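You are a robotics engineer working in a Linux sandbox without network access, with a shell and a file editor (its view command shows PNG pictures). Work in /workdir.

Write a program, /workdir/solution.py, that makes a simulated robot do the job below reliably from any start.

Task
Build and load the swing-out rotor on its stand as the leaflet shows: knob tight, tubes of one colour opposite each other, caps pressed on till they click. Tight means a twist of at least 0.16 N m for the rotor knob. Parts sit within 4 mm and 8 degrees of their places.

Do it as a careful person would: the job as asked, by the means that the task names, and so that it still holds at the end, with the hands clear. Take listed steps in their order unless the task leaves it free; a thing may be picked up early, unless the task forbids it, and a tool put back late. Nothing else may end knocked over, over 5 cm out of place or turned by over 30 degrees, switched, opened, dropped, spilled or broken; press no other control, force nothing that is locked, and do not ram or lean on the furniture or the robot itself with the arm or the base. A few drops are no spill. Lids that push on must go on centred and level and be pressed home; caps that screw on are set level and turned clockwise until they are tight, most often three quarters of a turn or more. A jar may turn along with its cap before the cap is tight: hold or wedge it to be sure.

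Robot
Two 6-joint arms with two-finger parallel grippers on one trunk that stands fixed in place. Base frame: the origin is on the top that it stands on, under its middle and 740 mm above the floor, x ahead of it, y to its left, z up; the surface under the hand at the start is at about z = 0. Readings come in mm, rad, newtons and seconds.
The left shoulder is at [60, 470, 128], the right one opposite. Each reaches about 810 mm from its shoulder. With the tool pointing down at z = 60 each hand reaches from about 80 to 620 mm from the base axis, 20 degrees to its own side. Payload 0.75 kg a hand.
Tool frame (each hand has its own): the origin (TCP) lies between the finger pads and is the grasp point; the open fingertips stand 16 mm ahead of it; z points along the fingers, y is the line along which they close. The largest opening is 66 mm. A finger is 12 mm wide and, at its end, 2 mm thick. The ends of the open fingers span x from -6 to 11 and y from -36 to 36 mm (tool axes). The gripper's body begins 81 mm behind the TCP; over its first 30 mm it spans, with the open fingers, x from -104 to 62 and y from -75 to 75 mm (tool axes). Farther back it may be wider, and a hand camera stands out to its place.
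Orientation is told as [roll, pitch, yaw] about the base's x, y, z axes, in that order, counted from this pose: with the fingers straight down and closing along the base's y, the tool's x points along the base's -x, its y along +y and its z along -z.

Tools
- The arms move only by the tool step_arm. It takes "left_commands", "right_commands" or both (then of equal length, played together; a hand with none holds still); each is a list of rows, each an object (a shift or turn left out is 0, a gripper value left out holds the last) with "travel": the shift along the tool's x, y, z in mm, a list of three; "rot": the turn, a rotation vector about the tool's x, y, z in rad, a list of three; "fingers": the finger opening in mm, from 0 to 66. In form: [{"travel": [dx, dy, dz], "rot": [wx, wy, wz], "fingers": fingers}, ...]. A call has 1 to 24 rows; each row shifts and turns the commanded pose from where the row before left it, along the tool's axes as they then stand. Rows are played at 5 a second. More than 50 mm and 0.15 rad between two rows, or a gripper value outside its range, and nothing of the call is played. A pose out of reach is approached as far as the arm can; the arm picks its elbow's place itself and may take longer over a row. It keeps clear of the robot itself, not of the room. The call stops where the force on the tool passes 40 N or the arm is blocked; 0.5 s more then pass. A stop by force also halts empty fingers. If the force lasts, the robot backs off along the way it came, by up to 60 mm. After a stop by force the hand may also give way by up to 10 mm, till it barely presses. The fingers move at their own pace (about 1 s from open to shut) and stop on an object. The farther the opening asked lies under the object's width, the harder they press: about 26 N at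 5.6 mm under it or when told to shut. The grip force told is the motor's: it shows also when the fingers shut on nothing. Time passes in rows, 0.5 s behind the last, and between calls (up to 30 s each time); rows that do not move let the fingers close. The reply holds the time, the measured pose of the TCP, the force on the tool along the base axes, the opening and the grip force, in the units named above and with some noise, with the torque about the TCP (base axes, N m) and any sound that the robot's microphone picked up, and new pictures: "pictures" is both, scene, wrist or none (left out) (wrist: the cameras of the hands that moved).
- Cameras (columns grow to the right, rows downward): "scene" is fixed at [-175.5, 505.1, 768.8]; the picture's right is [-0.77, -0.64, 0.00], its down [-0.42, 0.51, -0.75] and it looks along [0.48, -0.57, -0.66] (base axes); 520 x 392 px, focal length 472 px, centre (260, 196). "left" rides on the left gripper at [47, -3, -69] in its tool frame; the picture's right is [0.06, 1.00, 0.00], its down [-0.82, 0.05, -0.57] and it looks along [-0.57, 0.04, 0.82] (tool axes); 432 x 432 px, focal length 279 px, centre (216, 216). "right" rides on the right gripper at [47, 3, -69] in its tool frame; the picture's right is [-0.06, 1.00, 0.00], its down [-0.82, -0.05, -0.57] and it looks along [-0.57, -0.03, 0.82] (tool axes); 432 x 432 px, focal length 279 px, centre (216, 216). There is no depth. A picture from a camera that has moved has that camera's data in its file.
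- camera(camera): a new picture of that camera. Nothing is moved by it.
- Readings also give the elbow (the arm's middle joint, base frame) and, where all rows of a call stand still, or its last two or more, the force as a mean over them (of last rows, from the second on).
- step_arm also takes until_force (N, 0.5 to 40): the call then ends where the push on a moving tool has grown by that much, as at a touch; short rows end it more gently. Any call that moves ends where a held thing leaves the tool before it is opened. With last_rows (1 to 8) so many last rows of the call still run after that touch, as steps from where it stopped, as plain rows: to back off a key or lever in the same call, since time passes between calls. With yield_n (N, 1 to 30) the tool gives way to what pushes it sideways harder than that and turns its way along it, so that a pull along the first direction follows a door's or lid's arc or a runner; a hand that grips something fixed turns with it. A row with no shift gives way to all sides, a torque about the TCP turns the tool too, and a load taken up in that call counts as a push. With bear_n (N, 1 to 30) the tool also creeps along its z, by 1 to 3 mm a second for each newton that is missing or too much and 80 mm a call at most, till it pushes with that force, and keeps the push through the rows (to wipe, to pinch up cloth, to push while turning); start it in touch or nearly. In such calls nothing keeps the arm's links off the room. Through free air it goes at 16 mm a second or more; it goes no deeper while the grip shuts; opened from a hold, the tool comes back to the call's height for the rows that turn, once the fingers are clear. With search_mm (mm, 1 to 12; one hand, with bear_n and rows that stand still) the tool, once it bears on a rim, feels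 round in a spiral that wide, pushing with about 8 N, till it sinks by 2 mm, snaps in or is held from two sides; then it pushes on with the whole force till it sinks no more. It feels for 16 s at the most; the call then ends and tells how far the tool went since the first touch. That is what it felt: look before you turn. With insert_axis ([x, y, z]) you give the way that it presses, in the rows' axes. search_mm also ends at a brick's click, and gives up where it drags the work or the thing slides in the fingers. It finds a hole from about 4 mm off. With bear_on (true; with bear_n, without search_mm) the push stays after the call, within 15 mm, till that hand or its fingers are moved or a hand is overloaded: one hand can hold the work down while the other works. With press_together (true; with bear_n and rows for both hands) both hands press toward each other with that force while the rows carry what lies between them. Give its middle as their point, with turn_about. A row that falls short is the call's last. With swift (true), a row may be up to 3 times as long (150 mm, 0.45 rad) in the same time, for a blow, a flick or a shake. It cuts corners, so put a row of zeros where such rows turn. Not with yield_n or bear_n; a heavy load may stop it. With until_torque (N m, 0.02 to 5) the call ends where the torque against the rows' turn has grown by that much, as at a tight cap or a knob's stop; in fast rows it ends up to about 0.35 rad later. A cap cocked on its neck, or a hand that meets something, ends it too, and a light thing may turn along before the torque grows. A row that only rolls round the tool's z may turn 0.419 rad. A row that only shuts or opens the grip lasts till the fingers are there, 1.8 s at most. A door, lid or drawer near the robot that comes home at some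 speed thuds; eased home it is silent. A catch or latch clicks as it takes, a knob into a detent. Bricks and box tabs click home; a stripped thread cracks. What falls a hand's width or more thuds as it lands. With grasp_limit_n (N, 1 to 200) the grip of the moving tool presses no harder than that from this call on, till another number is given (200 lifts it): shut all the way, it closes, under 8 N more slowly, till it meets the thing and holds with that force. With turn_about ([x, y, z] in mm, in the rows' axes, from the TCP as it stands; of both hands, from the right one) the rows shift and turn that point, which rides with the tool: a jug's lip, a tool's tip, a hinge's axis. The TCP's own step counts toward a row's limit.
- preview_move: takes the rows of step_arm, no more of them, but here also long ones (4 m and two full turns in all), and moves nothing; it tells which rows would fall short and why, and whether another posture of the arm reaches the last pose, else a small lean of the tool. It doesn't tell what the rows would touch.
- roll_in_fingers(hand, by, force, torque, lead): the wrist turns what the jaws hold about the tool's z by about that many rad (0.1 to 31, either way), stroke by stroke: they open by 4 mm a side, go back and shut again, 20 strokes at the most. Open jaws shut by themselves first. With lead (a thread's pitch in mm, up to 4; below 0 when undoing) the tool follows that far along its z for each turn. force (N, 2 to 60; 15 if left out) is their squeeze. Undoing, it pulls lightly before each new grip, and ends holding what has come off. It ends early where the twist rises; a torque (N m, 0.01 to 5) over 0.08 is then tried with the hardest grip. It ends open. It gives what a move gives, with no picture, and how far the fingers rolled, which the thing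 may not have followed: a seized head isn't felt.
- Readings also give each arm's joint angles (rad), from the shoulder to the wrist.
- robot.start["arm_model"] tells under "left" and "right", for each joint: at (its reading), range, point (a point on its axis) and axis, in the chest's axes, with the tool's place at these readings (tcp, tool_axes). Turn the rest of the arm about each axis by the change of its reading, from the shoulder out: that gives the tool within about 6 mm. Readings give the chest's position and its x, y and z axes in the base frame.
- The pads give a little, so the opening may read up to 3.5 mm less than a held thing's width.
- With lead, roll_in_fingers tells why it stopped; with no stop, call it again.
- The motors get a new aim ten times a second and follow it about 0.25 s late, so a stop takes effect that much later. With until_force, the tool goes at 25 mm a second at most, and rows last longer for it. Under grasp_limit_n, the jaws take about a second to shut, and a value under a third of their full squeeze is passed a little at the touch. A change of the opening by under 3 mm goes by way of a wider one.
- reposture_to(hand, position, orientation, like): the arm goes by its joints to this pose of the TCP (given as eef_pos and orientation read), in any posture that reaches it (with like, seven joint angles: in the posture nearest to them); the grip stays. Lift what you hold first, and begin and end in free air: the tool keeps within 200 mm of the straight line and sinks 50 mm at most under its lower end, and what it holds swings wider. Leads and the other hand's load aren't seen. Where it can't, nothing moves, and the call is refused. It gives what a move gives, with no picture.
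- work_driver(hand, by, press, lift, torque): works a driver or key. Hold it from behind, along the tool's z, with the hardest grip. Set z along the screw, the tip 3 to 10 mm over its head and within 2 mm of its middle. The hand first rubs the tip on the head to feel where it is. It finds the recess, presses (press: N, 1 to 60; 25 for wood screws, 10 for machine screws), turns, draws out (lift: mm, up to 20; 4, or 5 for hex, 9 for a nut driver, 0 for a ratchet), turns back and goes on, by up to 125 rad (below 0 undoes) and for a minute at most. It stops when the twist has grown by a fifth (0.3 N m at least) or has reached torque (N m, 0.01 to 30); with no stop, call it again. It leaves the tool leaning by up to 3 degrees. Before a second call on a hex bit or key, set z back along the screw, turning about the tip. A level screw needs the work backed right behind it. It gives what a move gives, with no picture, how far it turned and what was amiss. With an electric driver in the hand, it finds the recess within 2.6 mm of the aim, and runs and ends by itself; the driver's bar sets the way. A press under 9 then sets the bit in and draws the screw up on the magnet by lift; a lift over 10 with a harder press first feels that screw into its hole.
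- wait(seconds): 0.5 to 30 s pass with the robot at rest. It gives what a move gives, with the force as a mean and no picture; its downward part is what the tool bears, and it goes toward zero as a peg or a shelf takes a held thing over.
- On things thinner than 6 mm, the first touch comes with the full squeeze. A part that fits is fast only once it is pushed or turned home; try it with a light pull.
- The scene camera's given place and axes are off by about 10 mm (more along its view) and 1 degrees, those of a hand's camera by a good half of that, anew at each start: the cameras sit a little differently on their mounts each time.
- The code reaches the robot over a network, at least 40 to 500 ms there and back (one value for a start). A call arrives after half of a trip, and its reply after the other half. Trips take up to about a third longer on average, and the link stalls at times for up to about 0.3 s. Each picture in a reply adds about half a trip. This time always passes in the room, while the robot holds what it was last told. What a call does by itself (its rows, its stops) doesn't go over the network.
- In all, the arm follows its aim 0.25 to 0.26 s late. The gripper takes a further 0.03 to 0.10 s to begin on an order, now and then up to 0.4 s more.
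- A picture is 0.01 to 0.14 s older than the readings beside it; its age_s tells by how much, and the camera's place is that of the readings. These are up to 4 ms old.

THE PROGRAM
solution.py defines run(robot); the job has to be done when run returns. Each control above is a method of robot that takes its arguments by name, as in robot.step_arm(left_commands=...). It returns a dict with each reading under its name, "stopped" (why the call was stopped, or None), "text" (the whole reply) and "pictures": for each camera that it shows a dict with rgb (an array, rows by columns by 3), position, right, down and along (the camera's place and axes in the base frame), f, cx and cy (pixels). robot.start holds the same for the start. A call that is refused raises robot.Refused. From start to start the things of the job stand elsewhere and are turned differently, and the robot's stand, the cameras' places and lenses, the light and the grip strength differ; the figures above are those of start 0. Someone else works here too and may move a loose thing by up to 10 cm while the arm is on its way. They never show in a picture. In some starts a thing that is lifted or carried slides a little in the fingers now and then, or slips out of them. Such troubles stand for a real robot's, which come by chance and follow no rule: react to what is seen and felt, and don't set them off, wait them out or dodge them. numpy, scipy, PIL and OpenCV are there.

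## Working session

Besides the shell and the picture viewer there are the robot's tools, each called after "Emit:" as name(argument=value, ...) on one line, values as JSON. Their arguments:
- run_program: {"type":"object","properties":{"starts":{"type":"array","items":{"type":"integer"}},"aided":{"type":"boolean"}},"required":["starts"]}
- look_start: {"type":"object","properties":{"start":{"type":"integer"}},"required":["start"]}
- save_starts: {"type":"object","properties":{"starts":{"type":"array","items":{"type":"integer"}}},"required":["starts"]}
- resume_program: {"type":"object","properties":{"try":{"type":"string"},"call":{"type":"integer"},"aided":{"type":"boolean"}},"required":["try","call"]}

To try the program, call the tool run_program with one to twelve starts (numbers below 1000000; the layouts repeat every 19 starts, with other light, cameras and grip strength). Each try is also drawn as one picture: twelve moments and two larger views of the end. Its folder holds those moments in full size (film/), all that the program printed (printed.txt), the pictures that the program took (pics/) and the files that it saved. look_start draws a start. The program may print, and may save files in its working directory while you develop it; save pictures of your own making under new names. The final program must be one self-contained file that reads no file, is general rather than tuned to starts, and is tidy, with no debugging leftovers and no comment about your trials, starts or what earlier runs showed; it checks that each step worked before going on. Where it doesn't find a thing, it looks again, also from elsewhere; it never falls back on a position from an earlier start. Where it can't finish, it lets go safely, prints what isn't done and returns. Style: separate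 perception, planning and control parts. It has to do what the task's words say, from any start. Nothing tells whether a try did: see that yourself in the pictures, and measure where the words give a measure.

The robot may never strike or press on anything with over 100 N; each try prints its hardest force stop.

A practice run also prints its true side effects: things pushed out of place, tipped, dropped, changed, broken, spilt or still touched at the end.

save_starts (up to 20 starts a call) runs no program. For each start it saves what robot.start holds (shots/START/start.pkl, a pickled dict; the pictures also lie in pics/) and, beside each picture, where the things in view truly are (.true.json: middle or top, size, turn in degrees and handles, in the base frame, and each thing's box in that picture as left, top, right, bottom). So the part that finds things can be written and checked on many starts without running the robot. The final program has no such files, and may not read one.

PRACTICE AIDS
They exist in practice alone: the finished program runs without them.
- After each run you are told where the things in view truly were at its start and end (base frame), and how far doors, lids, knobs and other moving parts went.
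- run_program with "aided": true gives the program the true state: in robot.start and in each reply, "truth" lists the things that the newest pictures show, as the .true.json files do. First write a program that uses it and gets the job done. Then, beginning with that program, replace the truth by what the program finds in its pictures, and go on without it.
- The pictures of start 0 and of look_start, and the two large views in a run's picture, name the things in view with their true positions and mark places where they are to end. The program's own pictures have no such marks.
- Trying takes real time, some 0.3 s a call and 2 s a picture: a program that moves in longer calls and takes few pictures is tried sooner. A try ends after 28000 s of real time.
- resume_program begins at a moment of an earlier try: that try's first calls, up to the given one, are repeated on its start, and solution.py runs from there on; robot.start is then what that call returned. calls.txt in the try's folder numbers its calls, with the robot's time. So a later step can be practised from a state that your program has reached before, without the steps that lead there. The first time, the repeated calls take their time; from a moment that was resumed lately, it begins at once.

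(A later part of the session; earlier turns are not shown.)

View /workdir/v/m.jpg

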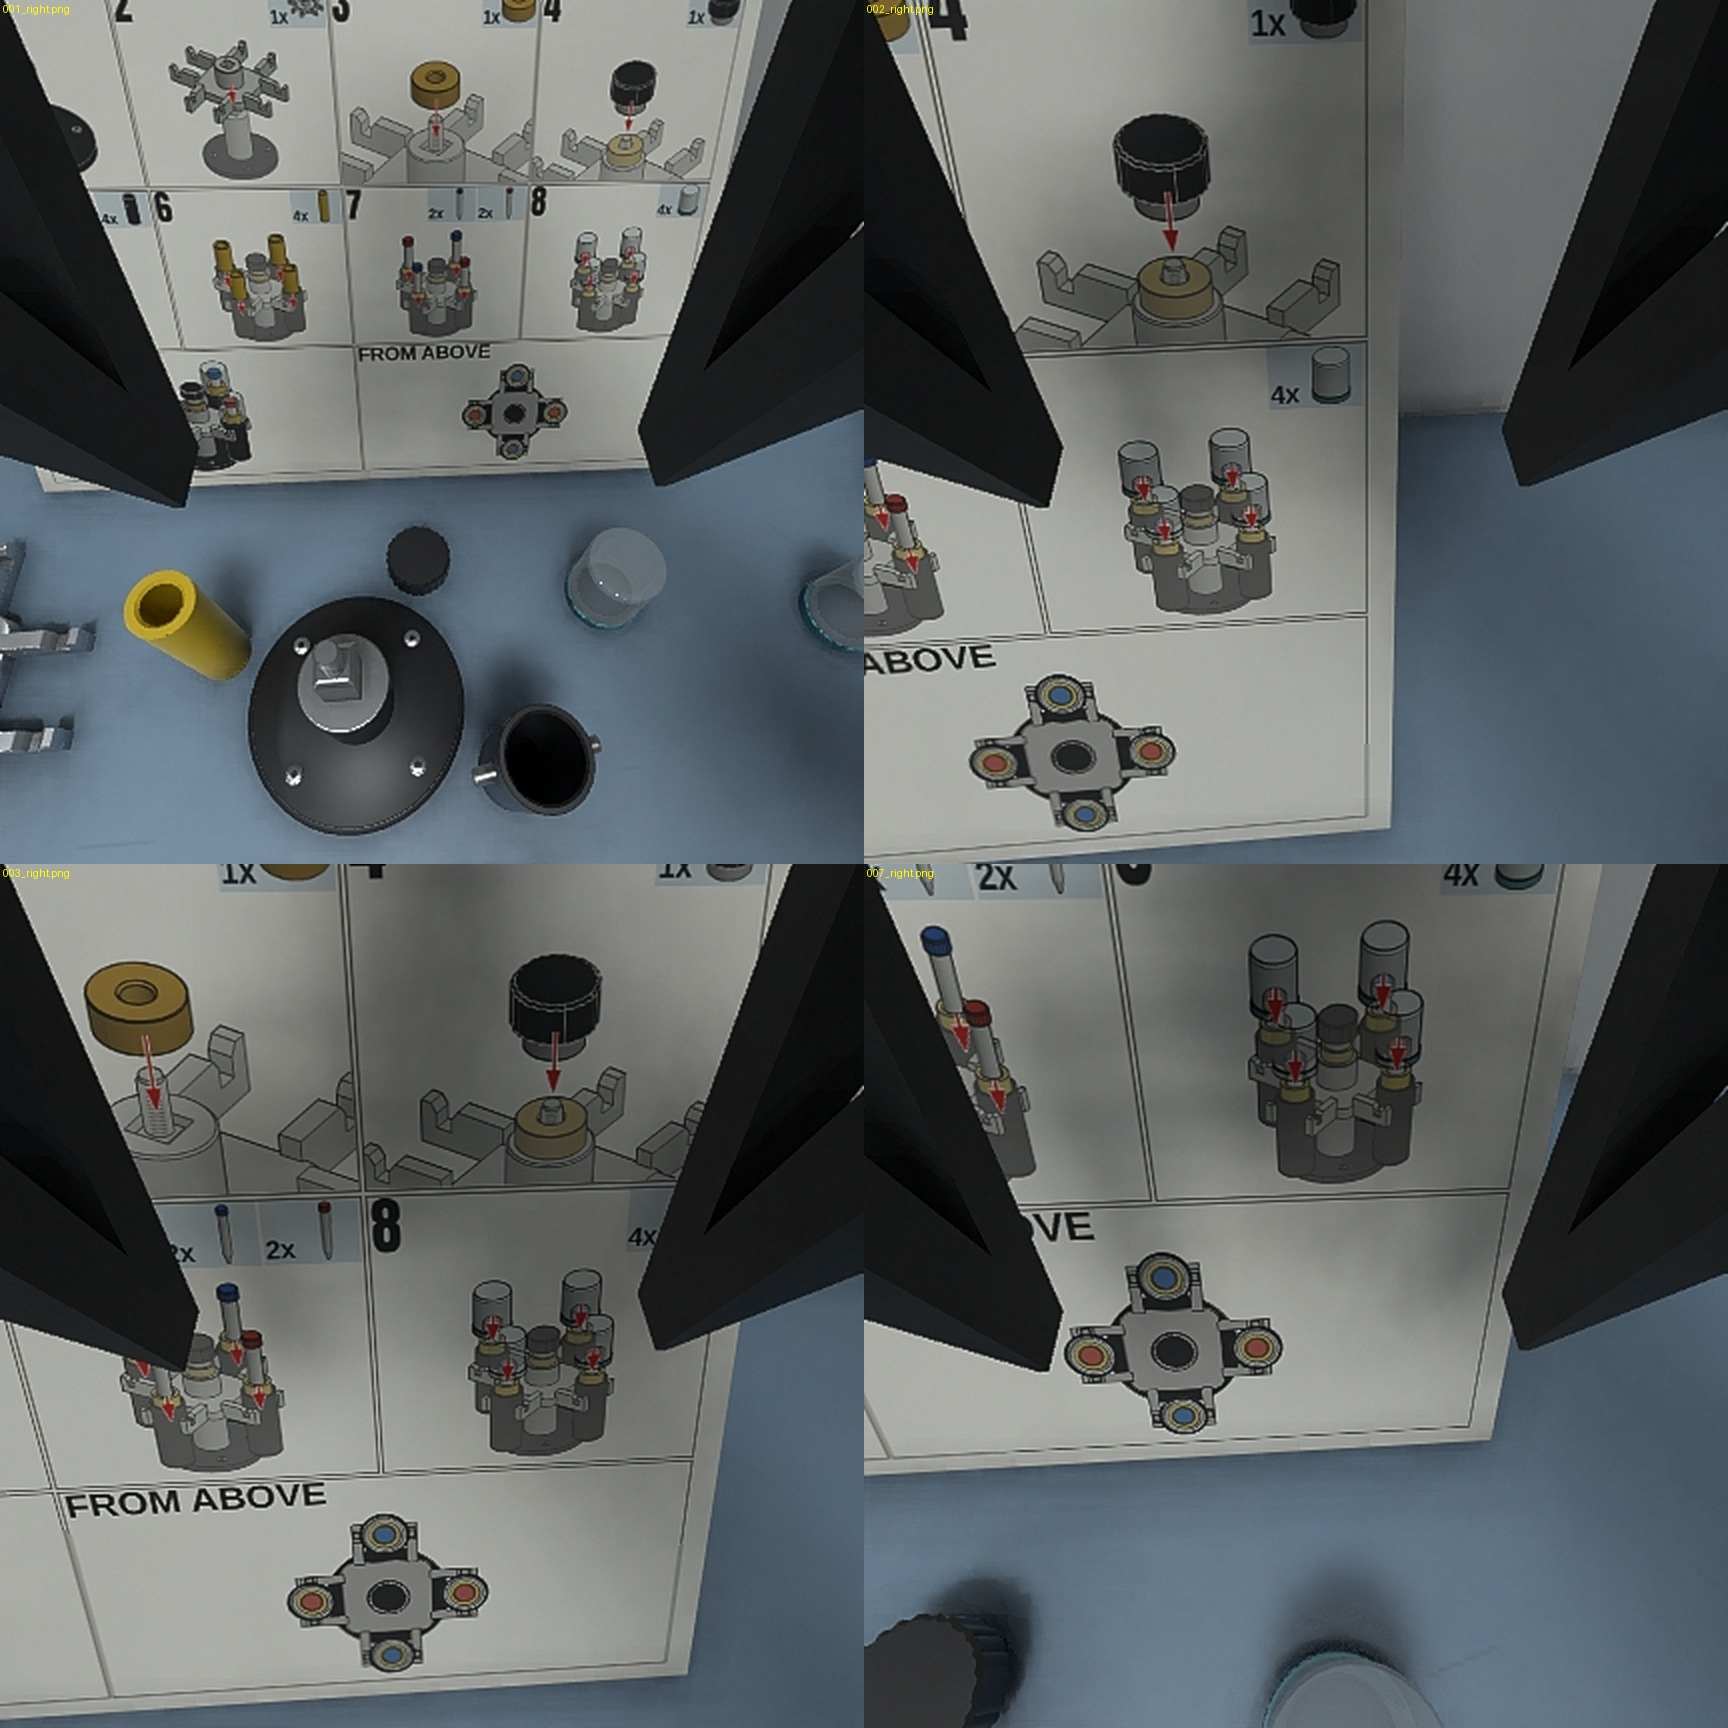

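```bash
cd /workdir; cat > exp/kin.py <<'E'
import numpy as np, pickle, time, os, math
from scipy.spatial.transform import Rotation as Rot
R0=np.diag([-1.,1.,-1.])
def rpy2R(o): return Rot.from_euler('xyz',o).as_matrix()@R0
def R2rpy(R): return Rot.from_matrix(R@R0).as_euler('xyz')
def Rx(a): c,s=math.cos(a),math.sin(a);return np.array([[1,0,0],[0,c,-s],[0,s,c]])
def Ry(a): c,s=math.cos(a),math.sin(a);return np.array([[c,0,s],[0,1,0],[-s,0,c]])
def Rz(a): c,s=math.cos(a),math.sin(a);return np.array([[c,-s,0],[s,c,0],[0,0,1]])
SH={'left':np.array([60,470,127.9]),'right':np.array([60,-470,127.9])}
UP=np.array([59.55,0,300.]);L1=np.linalg.norm(UP);L2=300.;L3=199.75;A0=math.atan2(UP[0],UP[2])
RT=Ry(math.pi/2)
def q_from(side,j):
    s=-1 if side=='left' else 1
    return np.array([s*j[0],j[1],j[3],s*j[4],j[5],s*j[6]])
def q_to(side,q):
    s=-1 if side=='left' else 1
    return [float(x) for x in (s*q[0],q[1],0,q[2],s*q[3],q[4],s*q[5])]
def chain(side,q):
    R=Rz(q[0]);p=SH[side];P=[p,p];A=[R[:,2],R[:,1]]
    R=R@Ry(q[1]);p=p+R@UP;P.append(p);A.append(R[:,1])
    R=R@Ry(q[2]-math.pi/2);p=p+R[:,0]*L2;P+=[p,p,p];A.append(R[:,0])
    R=R@Rx(q[3]);A.append(R[:,1]);R=R@Ry(q[4]);A.append(R[:,0]);R=R@Rx(q[5])
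    return p+R[:,0]*L3,R@RT,np.array(P),np.array(A)
def fk(side,q): return chain(side,q)[:2]
LO=np.array([-3.05,-1.81,0.30,-3.05,-1.83,-3.05]);HI=np.array([3.05,1.22,3.10,3.05,2.19,3.05])
def ik(side,p,R,check=True):
    w=p-R[:,2]*L3-SH[side];q0=math.atan2(w[1],w[0]);r=math.hypot(w[0],w[1]);d=math.hypot(r,w[2])
    c=(d*d-L1*L1-L2*L2)/(2*L1*L2)
    if abs(c)>1:
        if check: return None
        c=np.clip(c,-1,1)
    b=math.acos(c);q2=b+A0
    q1=math.atan2(r,w[2])-math.atan2(L2*math.sin(b),L1+L2*c)-A0
    M=(Rz(q0)@Ry(q1+q2-math.pi/2)).T@R@RT.T
    q4=math.acos(np.clip(M[0,0],-1,1));q3=math.atan2(M[1,0],-M[2,0]);q5=math.atan2(M[0,1],M[0,2])
    q=np.array([q0,q1,q2,q3,q4,q5])
    if check and ((q<LO).any() or (q>HI).any()): return None
    return q
def tool(az,tilt,roll=0):
    "degrees; tool leans so that it points toward azimuth az; roll is about vertical before leaning"
    return Rz(math.radians(az))@Ry(-math.radians(tilt))@Rz(math.radians(roll))@R0
E
cat > /tmp/t.py <<'E'
exec(open('exp/kin.py').read())
L=pickle.load(open('runs/003_start2/log.pkl','rb'))
for e in L[:17]:
    o=e['o']
    for side in ['right']+(['left'] if e is L[0] else []):
        p=np.array(o[side+'_eef_pos']);R=rpy2R(o[side+'_orientation']);q=q_from(side,o[side+'_joint angles'])
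        p2,R2=fk(side,q)
        s=''
        if side in o['pictures']:
            c=o['pictures'][side];s=(R.T@(c['position']-p)).round(2),(R.T@np.array([c['right'],c['down'],c['along']]).T).T.round(4).tolist()
        print((p2-p).round(1),np.degrees(Rot.from_matrix(R2@R.T).as_rotvec()).round(2),(ik(side,p,R,False)-q).round(3),s)
for st in range(4):
  o=pickle.load(open(f'shots/{st}/start.pkl','rb'))
  for side in ('left','right'):
    m=o['arm_model'][side];q=q_from(side,m['at']);p,R=fk(side,q);c=o['pictures'][side]
    print(side,(p-[0,0,127.9]-m['tcp']).round(2),np.abs(R.T-m['tool_axes']).max().round(4),(R.T@(c['position']-p)).round(2),(R.T@np.array([c['right'],c['down'],c['along']]).T).T.round(4).tolist())
E
python3 /tmp/t.py
```

```text
[-0.1 -0.3 -0. ] [-0.04  0.1  -0.  ] [ 0.    -0.002  0.004 -0.001 -0.004  0.   ] (array([ 46.99,   2.83, -68.6 ]), [[-0.0613, 0.9982, 0.0003], [-0.8173, -0.05, -0.574], [-0.5728, -0.0354, 0.8189]])
[-0.2  0.4  0. ] [-0.    0.02  0.02] [-0.001  0.    -0.     0.    -0.    -0.001] 
[ 0.   0.2 -0.5] [0.01 0.08 0.02] [ 0.    -0.001  0.001 -0.001 -0.001  0.   ] (array([ 47.02,   2.91, -68.61]), [[-0.0608, 0.9982, -0.0006], [-0.8172, -0.0502, -0.5743], [-0.5732, -0.0343, 0.8187]])
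[-0.2  0.5 -0.1] [ 0.    0.07 -0.02] [-0.001 -0.007  0.014 -0.    -0.008 -0.001] (array([ 46.85,   3.05, -68.45]), [[-0.0616, 0.9981, -0.0001], [-0.8171, -0.0505, -0.5743], [-0.5732, -0.0353, 0.8186]])
[-0.1  0.3 -0.4] [0.05 0.11 0.2 ] [ 0.    -0.004  0.006 -0.002 -0.003  0.003] (array([ 47.08,   2.75, -68.71]), [[-0.0595, 0.9982, -0.0001], [-0.8177, -0.0488, -0.5736], [-0.5726, -0.0341, 0.8191]])
[-0.   0.3 -0.7] [-0.07  0.09  0.03] [-0.001 -0.017  0.031  0.001 -0.016  0.002] (array([ 46.93,   2.81, -68.55]), [[-0.061, 0.9982, 0.0009], [-0.8171, -0.0495, -0.5744], [-0.5733, -0.0357, 0.8186]])
[-0.4  0.1 -0.7] [-0.08  0.12  0.02] [-0.001 -0.001 -0.001  0.    -0.001 -0.   ] (array([ 46.95,   2.99, -68.44]), [[-0.0609, 0.9981, -0.0002], [-0.817, -0.0499, -0.5746], [-0.5735, -0.0348, 0.8184]])
[-0.1  0.2 -0.1] [-0.01  0.11  0.08] [-0.    -0.001  0.002 -0.    -0.002  0.001] (array([ 46.73,   3.1 , -68.9 ]), [[-0.0599, 0.9983, 0.0005], [-0.8175, -0.0488, -0.5739], [-0.5728, -0.0347, 0.8188]])
[-0.2  0.4 -0.5] [-0.01  0.14 -0.03] [-0.001 -0.001  0.     0.    -0.001 -0.001] (array([ 46.96,   3.06, -68.79]), [[-0.0613, 0.9982, 0.0008], [-0.8171, -0.0497, -0.5745], [-0.5734, -0.0359, 0.8186]])
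[-0.   0.  -0.4] [-0.04  0.02  0.08] [-0.    -0.    -0.001  0.001  0.001  0.001] (array([ 46.91,   3.03, -68.75]), [[-0.0606, 0.9982, 0.0003], [-0.8167, -0.0494, -0.5749], [-0.5739, -0.0351, 0.8182]])
[-0.1 -0.2 -0.7] [-0.    0.13  0.02] [ 0.001 -0.001 -0.001 -0.001  0.     0.002] (array([ 46.81,   3.04, -68.46]), [[-0.0608, 0.9982, -0.0005], [-0.817, -0.0501, -0.5744], [-0.5733, -0.0346, 0.8185]])
[ 0.5 -0.   0.1] [-0.01 -0.03 -0.07] [ 0.    -0.001  0.002  0.    -0.    -0.001] (array([ 46.66,   2.83, -68.78]), [[-0.0608, 0.9981, -0.0006], [-0.817, -0.0501, -0.5745], [-0.5734, -0.0344, 0.8186]])
[-0.   0.4  0. ] [-0.08 -0.05  0.05] [-0.002 -0.     0.     0.002  0.    -0.002] (array([ 46.48,   3.02, -68.7 ]), [[-0.0604, 0.9982, -0.0009], [-0.8171, -0.0498, -0.5743], [-0.5734, -0.034, 0.8186]])
[ 0.  -0.  -0.5] [-0.05 -0.    0.06] [-0.    -0.    -0.001  0.001  0.001  0.001] (array([ 47.01,   2.81, -68.46]), [[-0.061, 0.9982, 0.0003], [-0.8167, -0.0498, -0.5751], [-0.574, -0.0353, 0.8181]])
[-0.5  0.5 -0.1] [0.   0.02 0.15] [-0.001 -0.     0.    -0.    -0.     0.001] (array([ 46.77,   2.99, -68.43]), [[-0.0603, 0.9981, -0.0007], [-0.8171, -0.0497, -0.5744], [-0.5734, -0.0341, 0.8185]])
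[-0.1 -0.3  0.1] [-0.1   0.07  0.01] [ 0.    -0.001  0.001  0.    -0.002  0.   ] 
[-0.3  0.  -0.5] [ 0.04  0.14 -0.02] [ 0.    -0.001 -0.001 -0.    -0.001 -0.   ] (array([ 47.16,   2.95, -68.33]), [[-0.0607, 0.9982, -0.0005], [-0.8168, -0.05, -0.5748], [-0.5738, -0.0345, 0.8182]])
[-0.   0.3 -0.3] [0.01 0.03 0.1 ] [-0.001 -0.001 -0.    -0.     0.     0.001] (array([ 46.67,   2.94, -68.48]), [[-0.0607, 0.9981, -0.0005], [-0.8171, -0.0499, -0.5745], [-0.5734, -0.0345, 0.8185]])
left [-0.14 -0.04 -0.02] 0.0009 [ 47.04  -2.98 -67.94] [[0.0602, 0.9982, 0.0005], [-0.8164, 0.0495, -0.5755], [-0.5745, 0.0342, 0.8179]]
right [-0.11  0.   -0.03] 0.0008 [ 47.11   2.77 -69.02] [[-0.0614, 0.9982, 0.0003], [-0.8164, -0.05, -0.5753], [-0.5742, -0.0355, 0.8179]]
left [-0.09  0.05 -0.03] 0.0008 [ 47.11  -2.92 -67.93] [[0.0609, 0.9982, -0.0013], [-0.8153, 0.0489, -0.5769], [-0.5758, 0.0362, 0.8168]]
right [-0.12 -0.04 -0.09] 0.0009 [ 46.64   2.76 -68.81] [[-0.0607, 0.9981, -0.0016], [-0.815, -0.0504, -0.5771], [-0.5763, -0.0336, 0.8167]]
left [-0.09  0.02  0.  ] 0.0007 [ 47.44  -2.58 -67.68] [[0.0601, 0.9982, 0.0], [-0.8164, 0.0492, -0.5753], [-0.5743, 0.0345, 0.818]]
right [-0.02  0.02  0.01] 0.0008 [ 47.07   2.86 -68.79] [[-0.0612, 0.9981, 0.0002], [-0.8163, -0.0498, -0.5753], [-0.5743, -0.0353, 0.8178]]
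left [-0.05 -0.03 -0.02] 0.0008 [ 46.99  -2.75 -67.87] [[0.0612, 0.9981, -0.0005], [-0.8158, 0.0497, -0.5761], [-0.5749, 0.0357, 0.8174]]
right [-0.07  0.   -0.02] 0.0009 [ 46.72   2.83 -68.81] [[-0.0602, 0.9982, -0.0007], [-0.8158, -0.0495, -0.5762], [-0.5752, -0.0342, 0.8173]]
```

```bash
cd /workdir; cat > /tmp/d.py <<'E'
import pickle,numpy as np,cv2
ims=[]
for st in range(19):
    c=pickle.load(open(f'shots/{st}/start.pkl','rb'))['pictures']['scene']
    if st in (0,2,4,8,9,12,17,18): continue
    P=np.array([[x,y,z] for x in (60,620) for y in (-600,260) for z in (0,100)])-c['position']
    u=P@c['right']/(P@c['along'])*c['f']+c['cx'];v=P@c['down']/(P@c['along'])*c['f']+c['cy']
    u0,u1,v0=max(u.min(),0),min(u.max(),520),max(v.min(),0);s=640/(u1-u0)
    im=cv2.warpAffine(c['rgb'],np.array([[s,0,-u0*s],[0,s,-v0*s]]),(640,480),flags=cv2.INTER_CUBIC)
    cv2.putText(im,str(st),(5,25),0,1,(255,255,0),2);ims.append(im)
ims.append(ims[0]*0)
cv2.imwrite('v/m.jpg',np.vstack([np.hstack(ims[i:i+3]) for i in range(0,12,3)])[:,:,::-1])
E
python3 /tmp/d.py
```

```text
(no output)
```

View /workdir/v/m.jpg

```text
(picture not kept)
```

```bash
cd /workdir; cat > exp/base.py <<'E'
LOG=[]
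def save():
    pickle.dump(LOG,open('log.pkl','wb'))
GP=np.array([[x,y,z] for (xs,ys,z) in (((-6,11),(-36,36),16),((-20,20),(-55,55),-35),((-35,62),(-75,0,75),-81),((-110,),(-25,25),-81),((-110,),(-25,25),-130),((62,35),(-15,15),-55),((-35,35),(-40,40),-200)) for x in xs for y in ys])
def safe(side,q,S,zmin=140):
    p,R,P,A=chain(side,q);X=p+GP@R.T
    if X[:,2].min()<zmin or X[:,1].min()<S[1]-440 or X[:,0].max()>S[0]+300: return False
    if (np.hypot(X[:,0],X[:,1])<90).any(): return False
    n=np.array([-245,0,165])/295.4
    d=(X-[S[0]+125,0,0])@n
    if ((d<25)&(X[:,1]>S[1]-260)&(X[:,2]<290)).any(): return False
    return True
class Arm:
    def __init__(s,robot,side):
        s.r=robot;s.side=side;s.upd(robot.start);s.cq=s.q.copy()
    def upd(s,o):
        s.o=o;s.p=np.array(o[s.side+'_eef_pos']);s.R=rpy2R(o[s.side+'_orientation']);s.q=q_from(s.side,o[s.side+'_joint angles']);s.f=np.array(o[s.side+'_force']);s.w=o[s.side+'_gripper_width']
    def note(s,o,tag,t):
        s.upd(o)
        LOG.append(dict(tag=tag,side=s.side,o=dict(o),cq=s.cq.copy()))
        ex=[l for l in o['text'].split('\n') if not l.startswith(('left_','right_','clock','chest','left joints','right joints'))]
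        print(tag,s.side[0],'t',o['clock'],'p',s.p,'err',(s.p-fk(s.side,s.cq)[0]).round(1),((s.q-s.cq)*1000).round(0),'F',s.f,'w',s.w,ex,'real %.1f'%(time.time()-t))
        return o
    def step(s,rows,tag='',**kw):
        t=time.time()
        return s.note(s.r.step_arm(**{s.side+'_commands':rows},**kw),tag,t)
    def repost(s,q):
        p,R=fk(s.side,q);s.cq=q.copy();t=time.time()
        return s.note(s.r.reposture_to(hand=s.side,position=p.tolist(),orientation=R2rpy(R).tolist(),like=q_to(s.side,q)),'repost',t)
    def goq(s,q,fingers=None,v=45,hold=0,tag='',**kw):
        n=1
        while True:
            T=[fk(s.side,s.cq+(q-s.cq)*k/n) for k in range(n+1)]
            rows=[{'travel':(a[1].T@(b[0]-a[0])).tolist(),'rot':Rot.from_matrix(a[1].T@b[1]).as_rotvec().tolist()} for a,b in zip(T,T[1:])]
            if all(np.linalg.norm(r['travel'])<=v and np.linalg.norm(r['rot'])<0.145 for r in rows): break
            n+=1
        if fingers is not None: rows[0]['fingers']=fingers
        rows+=[{'travel':[0,0,0]}]*hold
        s.cq=q.copy()
        while len(rows)>24:
            s.step(rows[:24],'part');rows=rows[24:]
        return s.step(rows,tag,**kw)
    def go(s,p,R,**kw):
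        q=ik(s.side,np.array(p,float),R)
        if q is None: print('unreachable',p);return
        return s.goq(q,**kw)
E
cat > exp/e2.py <<'E'
def run(robot):
    S=np.array([393,-109.]) if abs(robot.start['right_eef_pos'][0]-282.7)<.3 else np.array([277,-118.])
    rng=np.random.default_rng(1)
    arms={s:Arm(robot,s) for s in ('left','right')}
    home={s:ik(s,SH[s]+[260,-60 if s=='left' else 60,170],tool(0,0)) for s in arms}
    for s,a in arms.items(): a.repost(home[s])
    for s,a in arms.items():
        a.goq(home[s],hold=2,tag='home',pictures='wrist')
        n=0
        while n<(22 if s=='left' else 40):
            p=np.array([rng.uniform(S[0]-230,S[0]+60),rng.uniform(S[1]-280,S[1]+300),rng.uniform(160,330)])
            az=np.degrees(np.arctan2(*(p-SH[s])[1::-1]))
            R=tool(az+rng.uniform(-30,30),rng.uniform(-10,50),rng.uniform(-170,170))
            q=ik(s,p,R)
            if q is None or q[4]<0.4: continue
            c=p+R@[47,0,-69];d=R@[-.57,0,.82]
            t=np.array([S[0]+150,S[1],40])-c
            if d@t/np.linalg.norm(t)<np.cos(np.radians(38)): continue
            if not all(safe(s,a.cq+(q-a.cq)*k/20,S) for k in range(1,21)): continue
            if not all(safe(s,home[s]+(q-home[s])*k/20,S) for k in range(1,21)): continue
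            a.goq(q,hold=3,tag='cal',pictures='wrist');n+=1
        a.goq(home[s])
    save()
E
cat exp/kin.py exp/base.py exp/e2.py > solution.py
```

```text
(no output)
```

Emit:
run_program(starts=[2,8], aided=true)

```text
start 2: the program ran to its end; ended at 253 s after 78 calls; force stops 0; side effects: none; picture: runs/004_start2/film.png
truly, at the start (base frame, mm): rotor middle [413.0, 145.0, 19.0], turned -89.0 degrees; brass collar middle [288.0, -139.0, 6.0], turned -64.0 degrees; rotor bucket middle [230.0, -35.0, 45.0], turned 60.0 degrees; tube adapter middle [169.0, -313.0, 50.0], turned 90.0 degrees; red sample tube middle [200.0, 236.0, 65.0], turned -74.0 degrees; rotor bucket middle [362.0, -171.0, 45.0], turned 9.0 degrees; tube adapter middle [221.0, -113.0, 50.0], turned 51.0 degrees; blue sample tube middle [224.0, 155.0, 65.0], turned -74.0 degrees; rotor bucket middle [249.0, -221.0, 45.0], turned -113.0 degrees; tube adapter middle [429.0, -14.0, 50.0], turned 117.0 degrees; red sample tube middle [212.0, 195.0, 65.0], turned -74.0 degrees; rotor bucket middle [440.0, -500.0, 45.0], turned -122.0 degrees; tube adapter middle [512.0, -461.0, 50.0], turned -132.0 degrees; blue sample tube middle [235.0, 114.0, 65.0], turned -74.0 degrees; rotor knob middle [471.0, -127.0, 14.0], turned 99.0 degrees; bucket cap middle [428.0, -380.0, 28.0], turned 26.0 degrees
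truly, at the end (base frame, mm): rotor middle [413.0, 145.0, 19.0], turned -89.0 degrees; brass collar middle [288.0, -139.0, 6.0], turned -64.0 degrees; rotor bucket middle [230.0, -35.0, 45.0], turned 60.0 degrees; tube adapter middle [169.0, -313.0, 50.0], turned 90.0 degrees; red sample tube middle [200.0, 236.0, 65.0], turned -74.0 degrees; rotor bucket middle [362.0, -171.0, 45.0], turned 9.0 degrees; tube adapter middle [221.0, -113.0, 50.0], turned 51.0 degrees; blue sample tube middle [224.0, 155.0, 65.0], turned -74.0 degrees; rotor bucket middle [249.0, -221.0, 45.0], turned -113.0 degrees; tube adapter middle [429.0, -14.0, 50.0], turned 117.0 degrees; red sample tube middle [212.0, 195.0, 65.0], turned -74.0 degrees; rotor bucket middle [440.0, -500.0, 45.0], turned -122.0 degrees; tube adapter middle [512.0, -461.0, 50.0], turned -132.0 degrees; blue sample tube middle [235.0, 114.0, 65.0], turned -74.0 degrees; rotor knob middle [471.0, -127.0, 14.0], turned 99.0 degrees; bucket cap middle [428.0, -380.0, 28.0], turned 26.0 degrees
rdest press of base, trunk or arm so far: 47 N', 'stops so far: 2'] real 1.4
cal r t 219.0 p [ 395.6 -275.4  280.7] err [ 23.2 -58.7  40.6] [-302.  -55.  -20.  339.  144. -545.] F [-2.8 -1.1 -3. ] w 65.9 ['hardest press of base, trunk or arm so far: 47 N', 'stops so far: 2'] real 1.7
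cal r t 221.9 p [ 393.  -208.8  371.8] err [  6.5 -65.8  49.8] [-148. -195.  129.   52.  -59. -252.] F [-3.2 -1.4 -3.4] w 65.9 ['hardest press of base, trunk or arm so far: 47 N', 'stops so far: 2'] real 1.3
cal r t 225.1 p [ 393.4 -333.8  359. ] err [ 24.9 -63.3  37.8] [-283.  -72.  -17.  176.  -30. -392.] F [4.4 0.7 2.9] w 65.9 ['hardest press of base, trunk or arm so far: 47 N', 'stops so far: 2'] real 1.2
cal r t 228.8 p [ 446.7 -400.5  325.8] err [ 36.1 -53.4  41.4] [-267.  -29.  -69.  204. -102. -375.] F [1.1 0.5 2.6] w 65.9 ['hardest press of base, trunk or arm so far: 47 N', 'stops so far: 2'] real 1.5
cal r t 231.4 p [ 280.1 -302.8  185.3] err [ 44.3 -65.9  23.2] [-229. -189.  108.  -61. -101. -333.] F [3.3 1.9 2.3] w 65.9 ['hardest press of base, trunk or arm so far: 47 N', 'stops so far: 2'] real 1.3
cal r t 235.6 p [ 370.1 -259.4  297.4] err [ 19.5 -63.   35.9] [-322. -148.   70.  477.  -58. -676.] F [-0.6  1.8 -2.8] w 65.9 ['hardest press of base, trunk or arm so far: 47 N', 'stops so far: 2'] real 1.4
cal r t 238.6 p [ 289.2 -188.9  331.6] err [  6.8 -75.6  38.2] [-116. -275.  229.  -27.  -93. -244.] F [-2.8 -4.  -4.4] w 65.9 ['hardest press of base, trunk or arm so far: 47 N', 'stops so far: 2'] real 1.2
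cal r t 241.9 p [ 262.  -148.8  275.3] err [ 12.3 -72.7  41.8] [ -64. -311.  295.  -88. -135. -182.] F [0.3 0.7 2.2] w 65.9 ['hardest press of base, trunk or arm so far: 47 N', 'stops so far: 2'] real 1.3
cal r t 246.3 p [ 384.7 -326.9  298.4] err [ 26.2 -31.1  38.6] [-221.  130. -217.  156.  310.  -31.] F [3.8 1.4 1.7] w 65.9 ['right hand out of reach, approached as far as the arm can: row 18 (row 18: joint 6 at its end (1 is at the shoulder); short by 4.0 mm and 0.052 rad)', 'hardest press of base, trunk or arm so far: 47 N', 'stops so far: 2'] real 1.8
part r t 251.9 p [ 350.1 -438.   322.3] err [ 30.1 -28.   24.4] [-229.  180. -250.  180.  199. -304.] F [-5.1  0.9 -3.8] w 65.9 ['hardest press of base, trunk or arm so far: 47 N', 'stops so far: 2'] real 1.7
 r t 252.8 p [ 348.5 -443.1  325.5] err [ 28.5 -33.1  27.6] [-229.  190. -273.  152.  230. -176.] F [-4.3 -0.2 -4.9] w 65.9 ['hardest press of base, trunk or arm so far: 47 N', 'stops so far: 2'] real 0.3

start 8: the program ran to its end; ended at 225 s after 78 calls; force stops 0; side effects: none; picture: runs/004_start8/film.png
truly, at the start (base frame, mm): rotor middle [289.0, 91.0, 19.0], turned 84.0 degrees; brass collar middle [226.0, -40.0, 6.0], turned -3.0 degrees; rotor bucket middle [374.0, -89.0, 45.0], turned -108.0 degrees; tube adapter middle [242.0, -288.0, 50.0], turned 25.0 degrees; red sample tube middle [48.0, 194.0, 65.0], turned -55.0 degrees; rotor bucket middle [115.0, -24.0, 45.0], turned 96.0 degrees; tube adapter middle [236.0, -409.0, 50.0], turned -151.0 degrees; blue sample tube middle [96.0, 125.0, 65.0], turned -55.0 degrees; rotor bucket middle [120.0, -267.0, 45.0], turned -129.0 degrees; tube adapter middle [218.0, -201.0, 50.0], turned 13.0 degrees; red sample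 tube middle [72.0, 160.0, 65.0], turned -55.0 degrees; rotor bucket middle [329.0, -299.0, 45.0], turned 31.0 degrees; tube adapter middle [230.0, -487.0, 50.0], turned -125.0 degrees; blue sample tube middle [120.0, 91.0, 65.0], turned -55.0 degrees; bucket cap middle [478.0, -347.0, 28.0], turned 156.0 degrees; bucket cap middle [340.0, -379.0, 28.0], turned 76.0 degrees
truly, at the end (base frame, mm): rotor middle [289.0, 91.0, 19.0], turned 84.0 degrees; brass collar middle [226.0, -40.0, 6.0], turned -3.0 degrees; rotor bucket middle [374.0, -89.0, 45.0], turned -108.0 degrees; tube adapter middle [242.0, -288.0, 50.0], turned 25.0 degrees; red sample tube middle [48.0, 194.0, 65.0], turned -55.0 degrees; rotor bucket middle [115.0, -24.0, 45.0], turned 96.0 degrees; tube adapter middle [236.0, -409.0, 50.0], turned -151.0 degrees; blue sample tube middle [96.0, 125.0, 65.0], turned -55.0 degrees; rotor bucket middle [120.0, -267.0, 45.0], turned -129.0 degrees; tube adapter middle [218.0, -201.0, 50.0], turned 13.0 degrees; red sample tube middle [72.0, 160.0, 65.0], turned -55.0 degrees; rotor bucket middle [329.0, -299.0, 45.0], turned 31.0 degrees; tube adapter middle [230.0, -487.0, 50.0], turned -125.0 degrees; blue sample tube middle [120.0, 91.0, 65.0], turned -55.0 degrees; bucket cap middle [478.0, -347.0, 28.0], turned 156.0 degrees; bucket cap middle [340.0, -379.0, 28.0], turned 76.0 degrees
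.4] [ -474.   480.  -935.   542.   419. -1288.] F [-4.1 -0.4 -3.3] w 66.0 ['hardest press of base, trunk or arm so far: 53 N', 'stops so far: 7'] real 1.7
part r t 200.2 p [260.9 -77.4 397.8] err [-63.2 -47.5 151.6] [ -187.  -147.  -289.   648.   562. -1212.] F [3.6 3.8 3.4] w 66.0 ['hardest press of base, trunk or arm so far: 53 N', 'stops so far: 7'] real 2.1
cal r t 201.5 p [260.1 -77.9 397.9] err [-64.  -48.  151.7] [ -187.  -150.  -283.   649.   558. -1208.] F [3.6 2.5 1.4] w 66.0 ['hardest press of base, trunk or arm so far: 53 N', 'stops so far: 7'] real 1.1
cal r t 203.6 p [ 319.4 -142.4  463.4] err [-14.9 -17.5 163.7] [ -274.   136.  -662.   609.   587. -1062.] F [-4.1 -3.1 -5.9] w 66.0 ['hardest press of base, trunk or arm so far: 53 N', 'stops so far: 7'] real 0.9
cal r t 205.9 p [216.1 -79.6 328.5] err [-61.2 -84.6 138.4] [ -14. -494.  239.  187.  -21. -982.] F [1.5 5.8 3.8] w 66.0 ['hardest press of base, trunk or arm so far: 53 N', 'stops so far: 7'] real 1.0
cal r t 211.3 p [ 344.1 -138.4  346.5] err [ 24.   -7.1 165.5] [ -128.   -73.  -410.   166.   252. -1033.] F [-4.6 -3.2 -3.8] w 66.0 ['hardest press of base, trunk or arm so far: 53 N', 'stops so far: 7'] real 1.9
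cal r t 214.2 p [ 246.6 -276.   329. ] err [  95.9 -130.7  119.1] [ -830.   140.  -522.   320.  1069. -1462.] F [3.8 1.8 0.8] w 66.0 ['hardest press of base, trunk or arm so far: 53 N', 'stops so far: 7'] real 1.3
cal r t 217.2 p [ 396.4 -292.3  487.2] err [117.3  -8.6 161.5] [ -596.   561. -1050.   732.   464. -1199.] F [-4.1 -0.6 -4.8] w 66.0 ['hardest press of base, trunk or arm so far: 53 N', 'stops so far: 7'] real 1.6
cal r t 220.9 p [ 358.9 -460.8  397. ] err [259.1 -91.  130.4] [-1984.   953.  -969.   871.   324. -2601.] F [-7.8  6.5 -3.7] w 66.0 ['the right forearm leant on something, up to 18 N', 'hardest press of base, trunk or arm so far: 53 N', 'stops so far: 7'] real 1.8
cal r t 223.6 p [ 429.9 -334.4  404.8] err [182.7  -9.4 157.8] [ -362.   957. -1256.   449.   786.  -900.] F [-5.7 -0.1 -4.8] w 66.0 ['the right forearm leant on something, up to 17 N', 'hardest press of base, trunk or arm so far: 53 N', 'stops so far: 7'] real 1.5
 r t 225.1 p [ 461.3 -334.2  434.4] err [141.3  75.8 136.5] [ -178.   686. -1266.   726.   290.  -651.] F [1.3 0.1 1.9] w 66.0 ['right hand out of reach, approached as far as the arm can: row 3 (row 3: the arm is stretched; short by 14.0 mm and 0.087 rad)', 'hardest press of base, trunk or arm so far: 53 N', 'stops so far: 7'] real 0.8
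```

```bash
cd /workdir; ls runs; ls -la runs/*/log.pkl; head -8 runs/004*/printed.txt
```

```text
003_start2
004_start2
004_start8
-rw-r--r-- 1 agent agent 12776501 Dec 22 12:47 runs/003_start2/log.pkl
-rw-r--r-- 1 agent agent 36202019 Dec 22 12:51 runs/004_start2/log.pkl
-rw-r--r-- 1 agent agent 36208140 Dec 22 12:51 runs/004_start8/log.pkl
==> runs/004_start2/printed.txt <==
repost l t 1.1 p [323.6 410.4 293.6] err [ 3.6  0.4 -4.3] [ 4. 17. -2.  2. -0. 11.] F [ 3.6 -0.3  1.5] w 65.9 [] real 0.6
repost r t 2.6 p [ 322.2 -408.5  293.2] err [ 2.2  1.5 -4.7] [ 3. 16.  1. -0. -0.  7.] F [3.5 0.8 3. ] w 65.9 [] real 0.7
home l t 3.9 p [322.9 410.4 293.1] err [ 2.9  0.4 -4.8] [ 4. 16.  1.  2. -0.  9.] F [ 4.4 -0.1  2.8] w 65.9 [] real 0.7
cal l t 6.7 p [309.9 165.4 182.5] err [-1.5  3.1 -2. ] [ 3. -4. 13.  1.  2. -5.] F [0.3 0.3 1.7] w 65.9 [] real 1.3
cal l t 10.0 p [175.3 -77.8 225.8] err [  0.8   4.6 -12.3] [ 3. -2. 38.  1. -7. 11.] F [-2.6  8.5 -2.4] w 65.9 [] real 1.4
part l t 15.6 p [403.6 121.4 258.3] err [  0.8  -3.2 -14. ] [-4. 29. -1.  1.  8. -4.] F [ 4.6 -4.2  1.9] w 65.9 [] real 1.9
cal l t 16.7 p [403.5 121.5 258.3] err [  0.7  -3.1 -14. ] [-4. 29.  1.  1.  8. -4.] F [ 4.2 -4.7  2.2] w 65.9 [] real 0.8
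cal l t 19.4 p [335.   99.7 273.5] err [  1.9   1.7 -10. ] [ 6.  9. 19. -2. -4.  7.] F [-2.9  5.3 -3.2] w 65.9 [] real 1.0

==> runs/004_start8/printed.txt <==
repost l t 1.1 p [320.1 411.7 297.5] err [ 0.1  1.7 -0.4] [5. 2. 0. 0. 3. 9.] F [-0.1  0.7  3.2] w 65.8 [] real 0.7
repost r t 2.2 p [ 319.8 -408.9  295.6] err [-0.2  1.1 -2.3] [3. 7. 1. 2. 5. 2.] F [2.1 1.8 2.6] w 66.0 [] real 0.6
home l t 3.5 p [320.3 411.3 296.9] err [ 0.3  1.3 -1. ] [5. 2. 1. 0. 2. 9.] F [0.6 0.7 3.1] w 65.8 [] real 0.7
cal l t 6.6 p [196.  154.9 183.7] err [ 0.6  1.6 -0.8] [ 7. -1.  3. -6.  3. -1.] F [ 0.5 -1.5  2.4] w 65.8 [] real 1.7
cal l t 9.0 p [ 70.3 160.  246.6] err [ 1.5 -0.5 -5.2] [ 9. 14.  1. -5.  7.  6.] F [ 0.7 -4.3  2.1] w 65.8 [] real 0.9
part l t 14.5 p [320.5  65.6 262.8] err [ -3.2   1.6 -11.4] [-5.  4. 23. -3. -2. -6.] F [-1.8  1.4 -1.3] w 65.8 [] real 2.4
cal l t 15.4 p [320.6  65.6 262.9] err [ -3.1   1.6 -11.3] [-3.  4. 21. -3. -2. -6.] F [-1.7  1.2 -1.2] w 65.8 [] real 0.9
part l t 21.2 p [296.5 -66.6 211.1] err [13.5 60.7  4.7] [   5. -159.  190.  258.   33. 1391.] F [-2.9  6.8 -1.3] w 65.8 [] real 2.3
```

```bash
cd /workdir; cat > /tmp/t.py <<'E'
exec(open('exp/kin.py').read())
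np.set_printoptions(suppress=True,linewidth=200)
for r in ('004_start2','004_start8'):
  L=pickle.load(open(f'runs/{r}/log.pkl','rb'))
  print(r)
  for i,e in enumerate(L):
    o=e['o'];s=e['side']
    ex=[l for l in o['text'].split('\n') if not l.startswith(('left_','right_','clock','chest','left joints','right joints','hardest','stops so'))]
    if ex: print(i,s,o[s+'_eef_pos'],q_from(s,o[s+'_joint angles']).round(2),e['cq'].round(2),[x[:200] for x in ex])
E
python3 /tmp/t.py | head -24
```

```text
004_start2
45 right [271.9, -329.7, 300.6] [ 0.36 -0.74  2.1   0.32  1.17 -0.88] [ 0.23 -1.04  2.4   0.41  1.   -1.13] ['the right upper arm leant on something, up to 17 N', 'stopped in row 10 (right hand): the arm was blocked; the commanded pose is now the measured one']
58 right [270.1, -295.2, 266.6] [ 0.68 -0.47  1.92  0.02  1.4   0.92] [ 1.04 -0.74  2.27 -0.07  1.34  1.44] ['the right upper arm leant on something, up to 48 N', 'stopped in row 5 (right hand): the arm was blocked (upper arm on something outside); the commanded pose is now the measured one']
59 right [314.5, -309.5, 277.3] [ 0.49 -0.57  2.05  0.12  1.06 -1.66] [ 0.94 -0.93  2.41 -0.21  1.09 -0.98] ['the right upper arm leant on something, up to 38 N']
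60 right [398.8, -141.5, 391.0] [ 0.75  0.49  0.29  0.04  2.02 -0.52] [0.77 0.32 0.84 0.13 1.72 0.  ] ['right hand out of reach, approached as far as the arm can: row 7 (row 7: the arm is stretched; short by 4.0 mm and 0.017 rad)', 'the right upper arm leant on something, up to 8 N']
62 right [389.3, -68.2, 307.4] [ 0.95  0.1   1.35 -0.21  0.97 -3.06] [ 1.03  0.38  1.09 -0.26  1.13 -2.86] ['right hand out of reach, approached as far as the arm can: row 19 (row 19: joint 6 at its end (1 is at the shoulder); short by 7.0 mm and 0.105 rad)']
75 right [384.7, -326.9, 298.4] [ 0.04 -0.3   1.86  0.76  1.26 -3.05] [ 0.26 -0.43  2.08  0.61  0.95 -3.02] ['right hand out of reach, approached as far as the arm can: row 18 (row 18: joint 6 at its end (1 is at the shoulder); short by 4.0 mm and 0.052 rad)']
004_start8
31 right [270.9, -334.5, 280.7] [ 0.53 -0.51  1.9   0.05  1.51  0.3 ] [ 0.69 -0.63  1.97  0.05  1.41  0.35] ['the right upper arm leant on something, up to 64 N', 'stopped in row 5 (right hand): the arm was blocked (upper arm on something outside); the commanded pose is now the measured one']
32 right [124.8, -363.6, 192.9] [-0.   -0.99  2.5   0.57  1.71  0.29] [ 0.08 -1.1   2.59  0.65  1.65  0.24] ['the right upper arm leant on something, up to 38 N']
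35 right [248.0, -229.7, 318.7] [ 1.05 -0.38  1.7  -0.22  1.48 -0.92] [ 1.28 -1.07  2.36 -0.44  1.3   0.87] ['the right upper arm leant on something, up to 42 N', 'stopped in row 18 (right hand): the arm was blocked (upper arm on something outside); the commanded pose is now the measured one']
36 right [279.3, -251.0, 309.2] [ 0.86 -0.39  1.75 -0.13  1.4  -0.69] [ 1.28 -1.07  2.36 -0.44  1.3   0.87] ['the right upper arm leant on something, up to 20 N']
37 right [263.6, -278.5, 284.2] [ 0.86 -0.39  1.8  -0.15  1.52 -0.58] [ 1.7  -0.9   2.33 -0.07  1.44  1.47] ['the right upper arm leant on something, up to 48 N', 'stopped in row 3 (right hand): the arm was blocked (upper arm on something outside); the commanded pose is now the measured one']
38 right [260.3, -278.6, 285.4] [ 0.88 -0.39  1.79 -0.17  1.54 -0.56] [ 0.96  0.    1.28  0.13  1.6  -0.02] ['the right upper arm leant on something, up to 39 N', 'stopped in row 3 (right hand): the arm was blocked; the commanded pose is now the measured one']
39 right [201.1, -184.8, 128.1] [ 1.35 -0.02  1.99 -0.41  1.31  1.59] [ 1.28  0.64  0.64 -0.03  1.82  1.77] ['the right upper arm leant on something, up to 6 N']
40 right [232.3, -258.6, 193.5] [ 1.23 -0.37  2.14 -0.49  1.32  0.79] [ 1.16 -0.69  2.41 -0.37  1.06  0.08] ['the right upper arm leant on something, up to 39 N', 'stopped in row 8 (right hand): the arm was blocked (upper arm on something outside); the commanded pose is now the measured one']
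44 right [316.7, -337.0, 233.1] [ 0.73 -0.42  2.04 -0.38  1.28  0.26] [ 0.3  -0.74  2.36  0.08  1.1  -2.11] ['the right upper arm leant on something, up to 37 N', 'stopped in row 5 (right hand): the arm was blocked (upper arm on something outside); the commanded pose is now the measured one']
45 right [364.1, -174.6, 332.5] [ 0.91 -0.04  1.36 -0.3   1.39  1.28] [ 1.7  -1.01  2.35 -0.15  1.63  0.23] ['the right upper arm leant on something, up to 9 N']
51 right [492.3, -331.4, 330.1] [ 0.47  0.    1.35 -0.38  1.28  3.06] [ 1.09 -0.59  2.17 -0.22  0.84  2.36] ['right hand out of reach, approached as far as the arm can: row 12 (row 12: joint 6 at its end (1 is at the shoulder); short by 10.0 mm and 0.122 rad)']
52 right [530.1, -297.2, 363.0] [0.34 0.57 0.26 0.02 1.97 2.5 ] [ 1.25 -0.01  1.37  0.04  1.71  1.66] ['right hand out of reach, approached as far as the arm can: row 5 (row 5: the arm is stretched; short by 9.0 mm and 0.07 rad)']
53 right [531.8, -298.1, 363.8] [0.34 0.58 0.25 0.02 1.96 2.5 ] [1.27 0.53 0.85 0.08 1.2  2.32] ['right hand out of reach, approached as far as the arm can: row 1 (row 1: the arm is stretched; short by 41.0 mm and 0.122 rad)']
54 right [514.1, -327.4, 365.4] [0.3  0.57 0.23 0.03 2.09 1.14] [ 1.11  0.53  0.66  0.04  1.77 -3.04] ['right hand out of reach, approached as far as the arm can: row 11 (row 11: the arm is stretched; short by 4.0 mm and 0.14 rad)']
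56 right [492.8, -293.8, 390.9] [ 0.33  0.5   0.26  0.15  2.05 -0.57] [ 1.85 -0.98  2.34 -0.73  1.35  0.62] ['right hand out of reach, approached as far as the arm can: row 1 (row 1: the arm is stretched; short by 16.0 mm and 0.105 rad)']
58 right [491.7, -297.8, 389.8] [ 0.33  0.51  0.24  0.13  2.08 -0.56] [ 1.22 -0.82  2.1   0.05  1.96  0.91] ['right hand out of reach, approached as far as the arm can: row 1 (row 1: the arm is stretched; short by 10.0 mm and 0.105 rad)']
```

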